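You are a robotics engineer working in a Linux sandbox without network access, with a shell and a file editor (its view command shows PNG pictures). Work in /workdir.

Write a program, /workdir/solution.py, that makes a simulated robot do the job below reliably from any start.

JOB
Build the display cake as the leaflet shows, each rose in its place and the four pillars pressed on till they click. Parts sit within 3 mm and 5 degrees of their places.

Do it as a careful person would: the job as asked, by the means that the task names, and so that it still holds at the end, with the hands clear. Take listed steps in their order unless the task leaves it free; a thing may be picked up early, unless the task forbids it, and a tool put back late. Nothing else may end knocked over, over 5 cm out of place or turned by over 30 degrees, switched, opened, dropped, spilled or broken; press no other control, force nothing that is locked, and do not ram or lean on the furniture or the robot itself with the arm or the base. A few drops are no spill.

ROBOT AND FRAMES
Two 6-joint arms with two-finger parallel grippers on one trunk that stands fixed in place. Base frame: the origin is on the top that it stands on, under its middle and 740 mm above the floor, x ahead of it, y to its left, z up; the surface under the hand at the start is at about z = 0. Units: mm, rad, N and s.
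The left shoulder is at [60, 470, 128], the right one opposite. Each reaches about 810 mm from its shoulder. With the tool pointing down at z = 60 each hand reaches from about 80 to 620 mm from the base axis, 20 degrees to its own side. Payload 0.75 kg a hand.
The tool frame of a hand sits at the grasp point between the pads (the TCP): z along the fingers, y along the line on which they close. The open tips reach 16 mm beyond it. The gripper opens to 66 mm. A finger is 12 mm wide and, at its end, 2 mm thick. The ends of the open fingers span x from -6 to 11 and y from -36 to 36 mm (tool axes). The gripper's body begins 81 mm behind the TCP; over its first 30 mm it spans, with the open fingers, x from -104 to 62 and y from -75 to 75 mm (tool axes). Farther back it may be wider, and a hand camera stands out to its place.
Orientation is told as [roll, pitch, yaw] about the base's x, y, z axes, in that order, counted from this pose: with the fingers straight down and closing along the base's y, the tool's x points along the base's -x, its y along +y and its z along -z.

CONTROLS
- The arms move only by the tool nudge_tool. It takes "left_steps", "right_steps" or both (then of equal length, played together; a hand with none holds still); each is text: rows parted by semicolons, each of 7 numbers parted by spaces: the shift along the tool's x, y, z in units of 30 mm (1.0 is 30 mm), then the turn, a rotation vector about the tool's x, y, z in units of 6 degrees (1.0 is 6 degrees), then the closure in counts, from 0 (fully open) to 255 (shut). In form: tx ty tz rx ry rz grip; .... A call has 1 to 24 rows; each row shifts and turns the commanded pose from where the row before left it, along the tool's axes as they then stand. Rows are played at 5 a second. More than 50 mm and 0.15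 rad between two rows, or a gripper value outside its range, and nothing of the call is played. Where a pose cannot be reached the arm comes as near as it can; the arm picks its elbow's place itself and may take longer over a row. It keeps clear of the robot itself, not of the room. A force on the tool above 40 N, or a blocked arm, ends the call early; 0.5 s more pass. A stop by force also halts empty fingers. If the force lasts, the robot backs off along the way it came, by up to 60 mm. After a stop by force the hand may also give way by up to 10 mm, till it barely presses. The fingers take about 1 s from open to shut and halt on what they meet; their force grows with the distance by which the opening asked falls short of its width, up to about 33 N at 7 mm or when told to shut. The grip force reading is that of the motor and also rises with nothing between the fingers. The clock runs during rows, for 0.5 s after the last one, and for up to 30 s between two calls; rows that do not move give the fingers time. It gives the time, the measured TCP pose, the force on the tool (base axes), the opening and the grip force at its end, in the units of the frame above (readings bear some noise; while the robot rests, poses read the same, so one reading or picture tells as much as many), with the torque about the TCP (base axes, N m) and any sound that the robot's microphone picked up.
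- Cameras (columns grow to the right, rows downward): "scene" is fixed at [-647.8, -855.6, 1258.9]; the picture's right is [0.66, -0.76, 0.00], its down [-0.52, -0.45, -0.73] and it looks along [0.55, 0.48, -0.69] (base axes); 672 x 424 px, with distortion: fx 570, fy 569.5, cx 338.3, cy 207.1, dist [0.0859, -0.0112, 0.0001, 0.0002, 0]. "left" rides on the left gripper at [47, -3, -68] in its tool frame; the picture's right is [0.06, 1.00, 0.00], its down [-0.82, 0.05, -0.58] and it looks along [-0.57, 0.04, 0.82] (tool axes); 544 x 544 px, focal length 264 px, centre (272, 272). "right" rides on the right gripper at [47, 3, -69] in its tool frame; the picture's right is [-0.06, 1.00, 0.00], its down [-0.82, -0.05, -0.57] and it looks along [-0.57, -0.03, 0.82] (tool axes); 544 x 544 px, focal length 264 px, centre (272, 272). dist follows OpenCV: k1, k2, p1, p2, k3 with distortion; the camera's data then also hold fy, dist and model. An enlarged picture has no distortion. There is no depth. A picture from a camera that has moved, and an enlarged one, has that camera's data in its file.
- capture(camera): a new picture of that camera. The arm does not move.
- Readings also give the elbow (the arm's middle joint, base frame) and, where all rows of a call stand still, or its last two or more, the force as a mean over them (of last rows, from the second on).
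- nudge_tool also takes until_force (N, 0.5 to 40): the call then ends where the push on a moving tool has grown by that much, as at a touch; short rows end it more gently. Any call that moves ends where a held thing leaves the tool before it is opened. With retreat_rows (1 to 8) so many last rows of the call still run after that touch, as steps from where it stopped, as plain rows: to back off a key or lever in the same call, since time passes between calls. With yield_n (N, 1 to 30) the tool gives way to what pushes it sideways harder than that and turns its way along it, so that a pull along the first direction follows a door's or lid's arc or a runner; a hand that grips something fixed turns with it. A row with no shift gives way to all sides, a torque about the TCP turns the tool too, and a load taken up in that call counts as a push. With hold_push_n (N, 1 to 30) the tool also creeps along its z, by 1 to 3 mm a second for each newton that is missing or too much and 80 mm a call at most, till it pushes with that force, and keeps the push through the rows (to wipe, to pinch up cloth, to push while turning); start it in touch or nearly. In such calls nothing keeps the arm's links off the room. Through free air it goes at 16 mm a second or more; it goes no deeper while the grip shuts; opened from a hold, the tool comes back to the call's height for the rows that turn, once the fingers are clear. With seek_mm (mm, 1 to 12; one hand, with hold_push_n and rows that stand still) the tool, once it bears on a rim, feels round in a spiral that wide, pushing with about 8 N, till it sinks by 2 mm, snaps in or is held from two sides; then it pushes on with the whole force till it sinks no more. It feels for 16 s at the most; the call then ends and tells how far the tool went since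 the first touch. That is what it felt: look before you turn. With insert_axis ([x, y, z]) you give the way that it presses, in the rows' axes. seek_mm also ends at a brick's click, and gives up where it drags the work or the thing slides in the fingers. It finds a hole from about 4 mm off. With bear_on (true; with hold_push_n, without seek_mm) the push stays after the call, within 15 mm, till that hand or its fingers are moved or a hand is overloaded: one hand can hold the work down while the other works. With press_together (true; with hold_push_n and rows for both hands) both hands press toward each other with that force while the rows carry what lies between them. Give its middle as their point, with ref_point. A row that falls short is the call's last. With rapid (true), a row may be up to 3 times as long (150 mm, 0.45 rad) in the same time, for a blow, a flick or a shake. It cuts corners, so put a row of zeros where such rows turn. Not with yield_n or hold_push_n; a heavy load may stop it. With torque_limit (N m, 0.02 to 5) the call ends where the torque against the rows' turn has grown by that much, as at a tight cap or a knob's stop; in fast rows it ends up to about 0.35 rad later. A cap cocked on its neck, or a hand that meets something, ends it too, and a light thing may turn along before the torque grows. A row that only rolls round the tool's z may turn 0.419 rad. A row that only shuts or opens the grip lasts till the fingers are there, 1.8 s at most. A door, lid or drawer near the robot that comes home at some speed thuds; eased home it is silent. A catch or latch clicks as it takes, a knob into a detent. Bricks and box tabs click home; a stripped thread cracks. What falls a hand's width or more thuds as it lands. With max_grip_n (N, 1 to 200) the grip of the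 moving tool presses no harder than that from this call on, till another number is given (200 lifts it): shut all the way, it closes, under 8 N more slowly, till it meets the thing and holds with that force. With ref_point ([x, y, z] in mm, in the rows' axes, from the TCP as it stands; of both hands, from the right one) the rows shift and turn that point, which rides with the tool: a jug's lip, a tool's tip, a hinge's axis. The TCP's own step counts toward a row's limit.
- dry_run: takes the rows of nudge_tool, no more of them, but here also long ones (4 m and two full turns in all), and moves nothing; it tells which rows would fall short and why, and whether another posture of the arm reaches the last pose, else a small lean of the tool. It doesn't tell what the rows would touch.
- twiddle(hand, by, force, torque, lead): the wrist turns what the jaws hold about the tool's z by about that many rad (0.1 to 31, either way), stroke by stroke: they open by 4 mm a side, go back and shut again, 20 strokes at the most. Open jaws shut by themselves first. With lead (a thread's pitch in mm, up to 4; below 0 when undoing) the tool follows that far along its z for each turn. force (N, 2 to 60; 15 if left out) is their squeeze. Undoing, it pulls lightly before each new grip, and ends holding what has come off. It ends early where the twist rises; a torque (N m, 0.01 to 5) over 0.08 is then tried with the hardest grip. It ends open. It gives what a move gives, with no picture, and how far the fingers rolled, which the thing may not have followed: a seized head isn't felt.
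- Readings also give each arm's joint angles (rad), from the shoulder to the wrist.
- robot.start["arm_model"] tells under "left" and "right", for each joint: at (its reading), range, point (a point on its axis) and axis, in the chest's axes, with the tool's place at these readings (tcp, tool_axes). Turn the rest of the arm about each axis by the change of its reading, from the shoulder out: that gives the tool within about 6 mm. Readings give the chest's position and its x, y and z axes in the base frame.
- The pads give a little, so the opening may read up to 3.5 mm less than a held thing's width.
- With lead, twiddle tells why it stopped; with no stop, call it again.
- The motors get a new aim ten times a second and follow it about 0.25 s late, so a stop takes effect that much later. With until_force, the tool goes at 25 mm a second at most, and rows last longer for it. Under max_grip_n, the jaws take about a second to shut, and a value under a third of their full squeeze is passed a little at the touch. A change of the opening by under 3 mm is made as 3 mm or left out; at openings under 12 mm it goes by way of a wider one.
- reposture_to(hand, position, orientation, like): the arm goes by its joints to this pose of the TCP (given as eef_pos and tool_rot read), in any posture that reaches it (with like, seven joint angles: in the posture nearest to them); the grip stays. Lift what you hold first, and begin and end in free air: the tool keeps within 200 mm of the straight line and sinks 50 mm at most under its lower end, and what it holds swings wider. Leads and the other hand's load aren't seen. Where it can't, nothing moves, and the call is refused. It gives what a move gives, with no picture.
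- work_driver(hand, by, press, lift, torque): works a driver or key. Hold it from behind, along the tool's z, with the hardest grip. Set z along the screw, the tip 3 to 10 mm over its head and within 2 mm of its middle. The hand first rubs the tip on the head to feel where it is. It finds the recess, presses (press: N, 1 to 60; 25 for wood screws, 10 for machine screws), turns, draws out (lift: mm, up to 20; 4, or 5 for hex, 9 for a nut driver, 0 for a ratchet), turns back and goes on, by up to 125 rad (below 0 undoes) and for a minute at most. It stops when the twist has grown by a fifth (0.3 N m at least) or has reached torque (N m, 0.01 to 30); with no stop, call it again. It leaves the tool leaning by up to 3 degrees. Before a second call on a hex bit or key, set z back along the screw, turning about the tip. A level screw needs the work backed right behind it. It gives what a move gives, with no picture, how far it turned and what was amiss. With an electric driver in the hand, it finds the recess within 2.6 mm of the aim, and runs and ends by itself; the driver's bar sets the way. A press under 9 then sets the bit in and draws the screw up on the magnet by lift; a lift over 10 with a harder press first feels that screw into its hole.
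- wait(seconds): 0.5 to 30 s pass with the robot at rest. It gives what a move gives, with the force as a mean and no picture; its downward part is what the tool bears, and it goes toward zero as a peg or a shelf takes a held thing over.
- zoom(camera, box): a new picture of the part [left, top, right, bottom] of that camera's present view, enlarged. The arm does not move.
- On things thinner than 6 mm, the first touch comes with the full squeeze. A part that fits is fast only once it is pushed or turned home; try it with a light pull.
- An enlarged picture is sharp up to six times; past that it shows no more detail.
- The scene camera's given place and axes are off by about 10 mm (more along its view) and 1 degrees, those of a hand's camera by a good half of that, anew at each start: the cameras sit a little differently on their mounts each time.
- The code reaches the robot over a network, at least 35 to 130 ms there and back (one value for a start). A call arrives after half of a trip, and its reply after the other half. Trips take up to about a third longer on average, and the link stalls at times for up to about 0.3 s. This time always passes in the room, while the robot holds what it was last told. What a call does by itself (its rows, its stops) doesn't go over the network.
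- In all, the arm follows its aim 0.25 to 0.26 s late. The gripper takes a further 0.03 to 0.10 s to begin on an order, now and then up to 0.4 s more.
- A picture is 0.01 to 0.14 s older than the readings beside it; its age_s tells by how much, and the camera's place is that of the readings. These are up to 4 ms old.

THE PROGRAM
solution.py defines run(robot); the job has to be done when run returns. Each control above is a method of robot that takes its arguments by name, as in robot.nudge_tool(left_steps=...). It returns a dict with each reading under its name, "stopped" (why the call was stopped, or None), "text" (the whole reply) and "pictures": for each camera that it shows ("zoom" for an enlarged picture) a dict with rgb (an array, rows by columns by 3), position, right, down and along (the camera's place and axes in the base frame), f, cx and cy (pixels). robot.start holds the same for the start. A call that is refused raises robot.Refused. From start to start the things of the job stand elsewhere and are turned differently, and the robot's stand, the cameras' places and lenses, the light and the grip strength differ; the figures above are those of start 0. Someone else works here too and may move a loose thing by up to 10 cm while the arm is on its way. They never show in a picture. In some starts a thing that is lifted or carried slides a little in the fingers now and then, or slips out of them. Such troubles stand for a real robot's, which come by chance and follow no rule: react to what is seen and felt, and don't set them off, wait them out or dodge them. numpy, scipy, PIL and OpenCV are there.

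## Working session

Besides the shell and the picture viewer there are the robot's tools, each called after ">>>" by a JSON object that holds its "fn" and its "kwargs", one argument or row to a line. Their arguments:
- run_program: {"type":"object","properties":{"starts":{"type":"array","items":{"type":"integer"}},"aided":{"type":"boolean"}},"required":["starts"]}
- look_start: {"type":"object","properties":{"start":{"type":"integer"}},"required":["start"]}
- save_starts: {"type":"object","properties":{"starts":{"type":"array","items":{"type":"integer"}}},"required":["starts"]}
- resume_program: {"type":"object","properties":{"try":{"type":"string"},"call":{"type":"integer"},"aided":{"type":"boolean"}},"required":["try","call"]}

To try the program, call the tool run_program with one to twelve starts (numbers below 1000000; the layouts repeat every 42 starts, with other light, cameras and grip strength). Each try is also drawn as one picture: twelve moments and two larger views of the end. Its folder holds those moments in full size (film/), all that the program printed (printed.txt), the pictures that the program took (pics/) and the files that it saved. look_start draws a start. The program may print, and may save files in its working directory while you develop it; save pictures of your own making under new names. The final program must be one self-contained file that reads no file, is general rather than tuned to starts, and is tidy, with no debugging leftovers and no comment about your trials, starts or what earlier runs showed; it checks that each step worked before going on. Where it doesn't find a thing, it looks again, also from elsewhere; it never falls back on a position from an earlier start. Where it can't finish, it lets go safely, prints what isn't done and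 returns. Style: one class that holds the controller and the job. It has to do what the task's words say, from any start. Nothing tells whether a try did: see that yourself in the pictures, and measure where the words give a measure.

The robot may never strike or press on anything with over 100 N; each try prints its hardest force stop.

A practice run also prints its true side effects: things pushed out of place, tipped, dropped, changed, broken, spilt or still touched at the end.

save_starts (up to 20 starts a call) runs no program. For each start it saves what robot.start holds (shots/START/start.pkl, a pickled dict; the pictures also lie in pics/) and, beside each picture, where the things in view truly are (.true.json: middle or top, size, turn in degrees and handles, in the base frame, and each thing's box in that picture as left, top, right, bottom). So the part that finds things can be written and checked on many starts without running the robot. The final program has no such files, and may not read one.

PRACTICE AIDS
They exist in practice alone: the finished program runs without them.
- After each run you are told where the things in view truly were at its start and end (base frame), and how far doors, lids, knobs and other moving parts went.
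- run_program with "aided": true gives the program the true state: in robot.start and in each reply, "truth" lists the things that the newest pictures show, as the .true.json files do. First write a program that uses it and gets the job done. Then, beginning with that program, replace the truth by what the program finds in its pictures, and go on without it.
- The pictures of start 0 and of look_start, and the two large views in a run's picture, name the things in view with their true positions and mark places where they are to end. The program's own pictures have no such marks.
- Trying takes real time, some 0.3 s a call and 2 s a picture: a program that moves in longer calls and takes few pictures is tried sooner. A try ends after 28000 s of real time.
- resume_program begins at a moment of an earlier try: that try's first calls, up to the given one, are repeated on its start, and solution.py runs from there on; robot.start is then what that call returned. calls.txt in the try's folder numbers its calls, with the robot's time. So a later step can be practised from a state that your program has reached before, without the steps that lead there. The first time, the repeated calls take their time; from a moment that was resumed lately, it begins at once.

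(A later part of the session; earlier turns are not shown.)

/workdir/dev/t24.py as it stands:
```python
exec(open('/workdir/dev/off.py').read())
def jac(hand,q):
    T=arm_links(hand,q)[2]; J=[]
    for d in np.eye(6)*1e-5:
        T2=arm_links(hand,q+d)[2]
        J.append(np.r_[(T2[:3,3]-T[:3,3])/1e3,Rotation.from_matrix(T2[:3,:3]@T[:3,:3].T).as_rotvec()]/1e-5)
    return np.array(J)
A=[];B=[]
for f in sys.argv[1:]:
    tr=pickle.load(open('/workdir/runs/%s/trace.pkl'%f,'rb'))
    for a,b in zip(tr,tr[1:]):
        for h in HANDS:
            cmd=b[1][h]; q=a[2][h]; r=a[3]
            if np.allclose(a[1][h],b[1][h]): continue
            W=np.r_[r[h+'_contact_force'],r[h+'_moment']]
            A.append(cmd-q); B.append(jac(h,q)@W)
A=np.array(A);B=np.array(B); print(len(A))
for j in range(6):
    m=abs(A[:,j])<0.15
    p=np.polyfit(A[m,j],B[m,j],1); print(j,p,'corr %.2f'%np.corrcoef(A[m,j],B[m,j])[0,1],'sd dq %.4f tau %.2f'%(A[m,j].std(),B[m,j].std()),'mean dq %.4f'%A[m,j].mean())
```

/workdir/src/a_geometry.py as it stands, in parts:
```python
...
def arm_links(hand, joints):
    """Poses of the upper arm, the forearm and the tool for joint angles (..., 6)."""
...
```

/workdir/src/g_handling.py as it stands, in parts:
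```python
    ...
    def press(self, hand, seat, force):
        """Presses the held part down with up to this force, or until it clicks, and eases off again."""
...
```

```bash
cd /workdir; cut -c1-330 runs/016_start0/log.txt
```

```text
[5 9 v0] True True True
[6 10 v0] 30 [ 0.4 -0.4 -0.1] [ 251.8 -202.7   34. ] [-0.9  0.   1.4] [ 1.26  9.19  3.61  5.77 -0.18 -3.82]
[7 12 v0] 45 [ 0.8 -0.6 -0. ] [ 252.  -202.    22.3] [-7.8 -7.4 15.8] [ 0.56 21.19  2.88 -4.09 -0.88  7.2 ]
[8 13 v0] NOTE stopped in row 2 (right hand): the force on the tool passed its limit at 64 N (the readings are from after the stop); the commanded pose is now the measured one ['stops so far: 1, the hardest at 64 N', 'stopped in row 2 (right hand): the force on the tool passed its limit at 64 N (the readings are from after the s
[8 13 v0] 55 [ 2.  -1.2 -0.1] [ 251.7 -199.4   23. ] [ 0.2  1.6 -0.5] [0. 0. 0. 0. 0. 0.]
[9 14 v0] NOTE stopped in row 3 (right hand): the force on the tool passed its limit at 48 N (the readings are from after the stop); the commanded pose is now the measured one ['stops so far: 2, the hardest at 64 N', 'stopped in row 3 (right hand): the force on the tool passed its limit at 48 N (the readings are from after the s
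[9 14 v0] 62 [ 2.4 -1.5 -0.2] [ 251.8 -199.1   22.7] [ 0.  -1.4  3.5] [0. 0. 0. 0. 0. 0.]
[10 15 v0] NOTE stopped in row 2 (right hand): the force on the tool passed its limit at 47 N (the readings are from after the stop); the commanded pose is now the measured one ['stops so far: 3, the hardest at 64 N', 'stopped in row 2 (right hand): the force on the tool passed its limit at 47 N (the readings are from after the 
[10 15 v0] 70 [ 3.9 -1.6 -1. ] [ 251.3 -198.    22.8] [-0.7 -0.9  5.9] [0. 0. 0. 0. 0. 0.]
[11 16 v0] NOTE stopped in row 2 (right hand): the force on the tool passed its limit at 43 N (the readings are from after the stop); the commanded pose is now the measured one ['stops so far: 4, the hardest at 64 N', 'stopped in row 2 (right hand): the force on the tool passed its limit at 43 N (the readings are from after the 
[11 16 v0] 78 [ 3.7 -2.  -0.5] [ 251.1 -197.2   23. ] [ 0.1  1.7 -0.6] [0. 0. 0. 0. 0. 0.]
[12 17 v0] NOTE stopped in row 2 (right hand): the force on the tool passed its limit at 45 N (the readings are from after the stop); the commanded pose is now the measured one ['stops so far: 5, the hardest at 64 N', 'stopped in row 2 (right hand): the force on the tool passed its limit at 45 N (the readings are from after the 
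[12 17 v0] 86 [ 4.4 -2.3 -0.6] [ 251.5 -196.4   23. ] [-0.1 -2.3  4.4] [0. 0. 0. 0. 0. 0.]
[13 19 v0] 0 1 [ 243.7 -191.3   23.3] [-0.1 -0.6  0.2] [ 1.05  1.24  0.68 -9.68 -1.56  1.95]
[14 20 v0] 0 -1 [ 259.2 -201.3   23.2] [-0.5  1.2  0.5] [-1.6  -0.3   1.14  1.92  1.36 -8.92]
[15 22 v0] 3 1 [ 254.3 -199.1   23.1] [3.7 1.7 1.5] [ 9.6   1.34  1.98  4.2  -2.57 -8.06]
[16 23 v0] 3 -1 [ 252.4 -194.1   25.1] [ 0.8  1.2 -0.7] [  0.42   1.88   0.46   5.04   0.42 -14.61]
[17 24 v0] 4 1 [ 255.6 -198.2   25.5] [-0.5  0.2  0.8] [ -1.28   1.01   1.05   4.1    3.53 -17.7 ]
[18 26 v0] 4 -1 [ 249.7 -195.1   22.8] [1.4 1.1 3.8] [ 5.01  3.66 -0.85  1.98 -9.69 -6.93]
[19 27 v0] 5 1 [ 250.3 -196.4   23.4] [1.  0.5 1. ] [ 1.69  5.41 -2.99 -0.17  8.9  -4.57]
[20 29 v0] 5 -1 [ 250.9 -196.6   23.6] [ 0.7  1.8 -0.5] [  0.57   4.5   -2.58   1.24   3.54 -10.62]
[27 39 v0] True True True
[28 40 v0] 30 [ 0.3 -0.5 -0.2] [ 436.5 -349.4   34.3] [0.8 0.3 1.2] [ -0.39   3.52  -2.44 -18.8    1.16   4.61]
[29 42 v0] 45 [ 0.4 -0.6 -0.2] [ 437.4 -348.9   19.4] [ 0.8 -0.3  2. ] [ -0.72   2.56  -0.72 -19.2    2.63   4.76]
[30 43 v0] 55 [ 0.5 -0.9 -0.1] [ 437.2 -348.6   16.5] [-10.2  -2.7  22.1] [ -1.46  21.06   0.46 -21.29 -11.56   7.83]
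[31 44 v0] NOTE stopped in row 3 (right hand): the force on the tool passed its limit at 45 N (the readings are from after the stop); the commanded pose is now the measured one ['stops so far: 6, the hardest at 64 N', 'stopped in row 3 (right hand): the force on the tool passed its limit at 45 N (the readings are from after the 
[31 44 v0] 62 [ 0.4 -1.  -0.2] [ 437.2 -348.7   16.6] [-1.9 -1.5  5.8] [0. 0. 0. 0. 0. 0.]
[32 46 v0] NOTE stopped in row 3 (right hand): the force on the tool passed its limit at 52 N (the readings are from after the stop); the commanded pose is now the measured one ['stops so far: 7, the hardest at 64 N', 'stopped in row 3 (right hand): the force on the tool passed its limit at 52 N (the readings are from after the 
[32 46 v0] 70 [ 0.9 -1.4 -0.3] [ 436.9 -348.8   16.6] [-2.5 -1.3  5.8] [0. 0. 0. 0. 0. 0.]
[33 47 v0] NOTE stopped in row 3 (right hand): the force on the tool passed its limit at 49 N (the readings are from after the stop); the commanded pose is now the measured one ['stops so far: 8, the hardest at 64 N', 'stopped in row 3 (right hand): the force on the tool passed its limit at 49 N (the readings are from after the 
[33 47 v0] 78 [ 0.8 -1.5 -0.3] [ 436.9 -348.7   16.6] [-2.8 -0.9  7.2] [0. 0. 0. 0. 0. 0.]
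[34 48 v0] NOTE stopped in row 2 (right hand): the force on the tool passed its limit at 46 N (the readings are from after the stop); the commanded pose is now the measured one ['stops so far: 9, the hardest at 64 N', 'stopped in row 2 (right hand): the force on the tool passed its limit at 46 N (the readings are from after the 
[34 48 v0] 86 [ 1.4 -1.8 -0.6] [ 436.7 -348.8   16.5] [-2.6 -1.3  6.4] [0. 0. 0. 0. 0. 0.]
[35 49 v0] 0 1 [ 433.3 -337.4   16.6] [1.3 1.5 1.3] [-1.47 -0.56  1.03  4.77  0.26  3.68]
[36 51 v0] 0 -1 [ 439.6 -358.9   16.7] [-1.2 -1.4  0.1] [-4.18 -0.17  1.54  1.94 -4.06 -2.66]
[37 52 v0] 3 1 [ 434.6 -343.6   16.6] [-2.2 -0.6  0.6] [ -7.62  -0.22   1.87   8.63  -4.64 -13.43]
[38 54 v0] 3 -1 [ 436.3 -347.7   17. ] [-3.4  0.2  0.7] [-12.32  -0.12   1.91  -0.61  -5.58  -5.6 ]
[39 55 v0] 4 1 [ 433.2 -350.1   16.5] [0.7 0.3 0.5] [-2.46 -0.69  4.83  5.55  1.42 -4.96]
[40 56 v0] 4 -1 [ 441.  -345.7   18.4] [-1.6 -0.6  0.7] [ -2.49  -1.08   6.63  -2.94 -16.56   6.5 ]
[41 58 v0] 5 1 [ 438.4 -347.5   17.7] [-0.8  0.1  0.6] [-2.64 -0.83  5.69  3.03 -0.68  2.88]
[42 59 v0] 5 -1 [ 437.4 -347.7   17.5] [-1.3 -0.8  0.6] [-3.34 -1.08  6.2   3.51 -6.77 -3.47]
[44 62 v0] real time 38.76446747779846 cpu 0.666281305
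[44 62 v0] SAVED end
```

```bash
cd /workdir; cat > dev/t25.py <<'E'
exec(open('/workdir/dev/t24.py').read().split('A=[]')[0])
for cmd,q,F,M in pickle.load(open('/workdir/runs/016_start0/press.pkl','rb')):
    if abs(cmd-q).max()>0: print(np.round((cmd-q)*1e3),-jac('right',q)@np.r_[F,M])
E
python dev/t25.py; grep -m3 -A3 'passed its limit' runs/016_start0/log.txt | cut -c1-900 | head -3
```

```text
[ 1.  9.  4.  6. -0. -4.] [-0.17  0.36  0.19  0.05 -0.08  0.03]
[ 1. 21.  3. -4. -1.  7.] [-0.57  3.84  0.01 -0.07 -0.61 -0.01]
[  1.   1.   1. -10.  -2.   2.] [ 0.17 -0.03 -0.22 -0.07 -0.16 -0.03]
[-2. -0.  1.  2.  1. -9.] [-0.22  0.28  0.52  0.    0.01 -0.07]
[10.  1.  2.  4. -3. -8.] [ 0.62  0.84  1.67  0.32 -0.51  0.06]
[  0.   2.   0.   5.   0. -15.] [ 0.02 -0.07  0.4   0.02  0.03 -0.04]
[ -1.   1.   1.   4.   4. -18.] [-0.23  0.22  0.17 -0.    0.2  -0.02]
[  5.   4.  -1.   2. -10.  -7.] [ 0.31  1.4   1.65  0.21 -0.54 -0.02]
[ 2.  5. -3. -0.  9. -5.] [ 0.11  0.4   0.6   0.07 -0.02 -0.01]
[  1.   4.  -3.   1.   4. -11.] [-0.12  0.04  0.65  0.08  0.08 -0.02]
[ -0.   4.  -2. -19.   1.   5.] [ 0.03  0.43  0.53 -0.05  0.09 -0.05]
[ -1.   3.  -1. -19.   3.   5.] [ 0.29  0.71  0.64  0.    0.04 -0.08]
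[ -1.  21.   0. -21. -12.   8.] [-0.23  7.35  1.57 -0.05 -1.5   0.01]
[-1. -1.  1.  5.  0.  4.] [-0.41  0.65  0.97 -0.07  0.34  0.03]
[-4. -0.  2.  2. -4. -3.] [ 0.39 -0.01 -0.46  0.09 -0.19 -0.  ]
[ -8.  -0.   2.   9.  -5. -13.] [-0.06  0.06 -0.65 -0.02 -0.35  0.01]
[-12.  -0.   2.  -1.  -6.  -6.] [-0.47  0.06 -0.9  -0.25 -0.43 -0.04]
[-2. -1.  5.  6.  1. -5.] [-0.06  0.47  0.61  0.06  0.35  0.03]
[ -2.  -1.   7.  -3. -17.   7.] [-0.   -0.04 -0.6   0.03 -0.43  0.04]
[-3. -1.  6.  3. -1.  3.] [-0.18  0.3   0.03 -0.04  0.04  0.03]
[-3. -1.  6.  4. -7. -3.] [ 0.15  0.01 -0.48  0.   -0.33 -0.01]
[8 13 v0] NOTE stopped in row 2 (right hand): the force on the tool passed its limit at 64 N (the readings are from after the stop); the commanded pose is now the measured one ['stops so far: 1, the hardest at 64 N', 'stopped in row 2 (right hand): the force on the tool passed its limit at 64 N (the readings are from after the stop); the commanded pose is now the measured one']
[8 13 v0] 55 [ 2.  -1.2 -0.1] [ 251.7 -199.4   23. ] [ 0.2  1.6 -0.5] [0. 0. 0. 0. 0. 0.]
[9 14 v0] NOTE stopped in row 3 (right hand): the force on the tool passed its limit at 48 N (the readings are from after the stop); the commanded pose is now the measured one ['stops so far: 2, the hardest at 64 N', 'stopped in row 3 (right hand): the force on the tool passed its limit at 48 N (the readings are from after the stop); the commanded pose is now the measured one']
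```

```bash
cd /workdir; cat > dev/t26.py <<'E'
exec(open('/workdir/dev/off.py').read())
tr=pickle.load(open('/workdir/runs/014_start0/trace.pkl','rb'))
for a,b in zip(tr,tr[1:]):
    if 180<=a[0]<=225:
        h='left'; print(a[0],np.round((b[1][h]-a[2][h])*1e3),np.round(arm_links(h,a[2][h])[2][:3,3]),'OUT' if 'out of reach' in a[3]['text'] else '')
print([t[3]['text'] for t in tr if t[0]==189][0])
E
python dev/t26.py; python - <<'E'
import json,glob
f=glob.glob('/workdir/shots/0/pics/*scene.true.json')[0]
d=json.load(open(f)); d=d if isinstance(d,list) else d['things']
for t in d[4:9]: print(t)
E
```

```text
180 [-12.  -6.   8.  -5.  -2. -19.] [159. 360. 120.] 
182 [-13.  -6.   7.  -5.  -1. -18.] [158. 360. 120.] 
183 [-12.   3.  -5.   4.   8. -15.] [137. 312. 166.] 
184 [-15.  -4.  11.   6.  -4. -26.] [ 93. 329.  80.] 
185 [-17.   5.   9.   3.   2. -25.] [ 92. 331.  78.] 
187 [-12.   8.  14.   3. -10. -15.] [ 94. 332.  57.] 
188 [-15.   8.  14.   5.  -6. -21.] [ 93. 331.  41.] 
189 [0. 0. 0. 0. 0. 0.] [ 93. 332.  37.] OUT
190 [ -4.  -8. -15.  -0.   3.  -5.] [ 93. 334.  76.] 
191 [ -6.   0. -15.   6.   8.  -3.] [115. 359. 154.] 
192 [12. -5. -2. -4. -6.  6.] [ 86. 360. 144.] 
193 [11. -5. -3. -2. -5.  5.] [ 86. 360. 143.] 
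195 [  2.  -0. -19.  -1.   1.  -2.] [173. 356. 134.] 
196 [  5.  -0. -18.  -1.   1.  -0.] [174. 356. 134.] 
198 [  5.  -2. -16.  -1.   1.  -0.] [174. 355. 134.] 
199 [ -0. -13. -14.  -0.  -0. -10.] [173. 356. 160.] 
200 [  6.  -6.   2.   7.  -8. -13.] [ 96. 332.  79.] 
202 [ 11.  11.   0.   9. -17.  -4.] [ 95. 335.  56.] 
203 [  9.   6.  -9.   8. -14.   0.] [ 94. 333.  55.] 
204 [0. 0. 0. 0. 0. 0.] [ 94. 332.  49.] OUT
205 [ -4. -11. -17.  -2.  12.  -4.] [ 93. 334.  75.] 
206 [ -8.  -6. -18.  -1.  16.  -3.] [ 80. 356. 122.] 
207 [ -7.  -6. -17.  -2.  16.  -3.] [ 80. 356. 122.] 
209 [ -8.  -2. -20.  -7.   1. -11.] [228. 383. 143.] 
210 [-10.  -7.  -5.  -2.   5. -20.] [154. 381. 119.] 
211 [-13.  -6.  -8.  -4.   6. -22.] [152. 381. 119.] 
213 [-13.  -5.  -9.  -5.   6. -22.] [152. 381. 119.] 
214 [-21.  -5. -25.  -4.  15. -19.] [148. 381. 144.] 
215 [ -9. -10.   5.   4.   5. -21.] [ 96. 329.  79.] 
216 [-10. -11.   1.   2.   7. -11.] [ 94. 331.  78.] 
218 [-4.  2.  5.  1. -4. -8.] [ 94. 332.  56.] 
219 [0. 0. 0. 0. 0. 0.] [ 94. 332.  48.] OUT
220 [  2. -17. -20.  -4.  20.   5.] [ 94. 334.  73.] 
221 [-10.  -5. -16.  -4.  10. -12.] [ 77. 353. 126.] 
222 [ -3.  -5. -18.  -5.   7.   0.] [ 76. 355. 128.] 
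223 [ -4.  -5. -17.  -7.   7.  -5.] [ 76. 354. 128.] 
225 [-11.  -5. -15. -12.   2. -22.] [155. 374. 111.] 
clock: 293.7
left_eef_pos: [93.2, 331.9, 37.2]
left_tool_rot: [0.0, -0.311, 2.442]
left_contact_force: [-0.5, -0.4, 2.4]
left_moment: [0.1, 0.03, -0.05]
left_opening: 44.1
left_gripper_force: 0.1
left_joint angles: [1.148, -0.274, 0.0, 2.601, 0.148, 1.101, -2.78]
left_elbow: [49.8, 492.0, 433.0]
left hand out of reach, approached as far as the arm can: row 1 (row 1: the arm would meet the robot's body; short by 4.0 mm and 0.0 rad)
right_eef_pos: [358.3, -479.7, 324.3]
right_tool_rot: [-0.07, 0.021, -0.014]
right_contact_force: [-0.4, -0.3, -0.3]
right_moment: [0.02, -0.04, 0.05]
right_opening: 66.1
right_gripper_force: 0.0
right_joint angles: [0.014, -0.141, 0.0, 1.407, -0.073, 1.899, 0.003]
right_elbow: [76.9, -470.0, 433.1]
left joints allow a turn about the tool's z of: [0.175, 0.0]
chest position: [0.0, 0.2, 127.9]
chest axes: [[1.0, 0.0, 0.0], [0.0, 1.0, 0.0], [0.0, 0.0, 1.0]]
{'name': 'white paste rose', 'centre': [113.0, 167.0, 18.0], 'size': [28.0, 28.0, 36.0], 'yaw': 11.0, 'tilt': 0, 'foot_top_z': [0.0, 36.0], 'box': [246, 218, 256, 228]}
{'name': 'upper plate', 'centre': [375.0, -215.0, 17.0], 'size': [134.0, 134.0, 34.0], 'yaw': -90.0, 'tilt': 0, 'foot_top_z': [0.0, 34.0], 'box': [381, 226, 427, 255]}
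{'name': 'top tier', 'centre': [381.0, 208.0, 24.0], 'size': [100.0, 100.0, 48.0], 'yaw': -85.0, 'tilt': 0, 'foot_top_z': [0.0, 48.0], 'box': [286, 159, 319, 189]}
{'name': 'heart topper', 'centre': [441.0, 396.0, 31.0], 'size': [45.0, 42.0, 62.0], 'yaw': -65.0, 'tilt': 0, 'foot_top_z': [0.0, 62.0], 'box': [268, 133, 282, 151]}
{'name': 'cake pillar', 'centre': [118.0, -69.0, 11.0], 'size': [24.0, 24.0, 75.0], 'yaw': 83.0, 'tilt': 91, 'foot_top_z': [-1.0, 24.0], 'box': [297, 253, 321, 274]}
```

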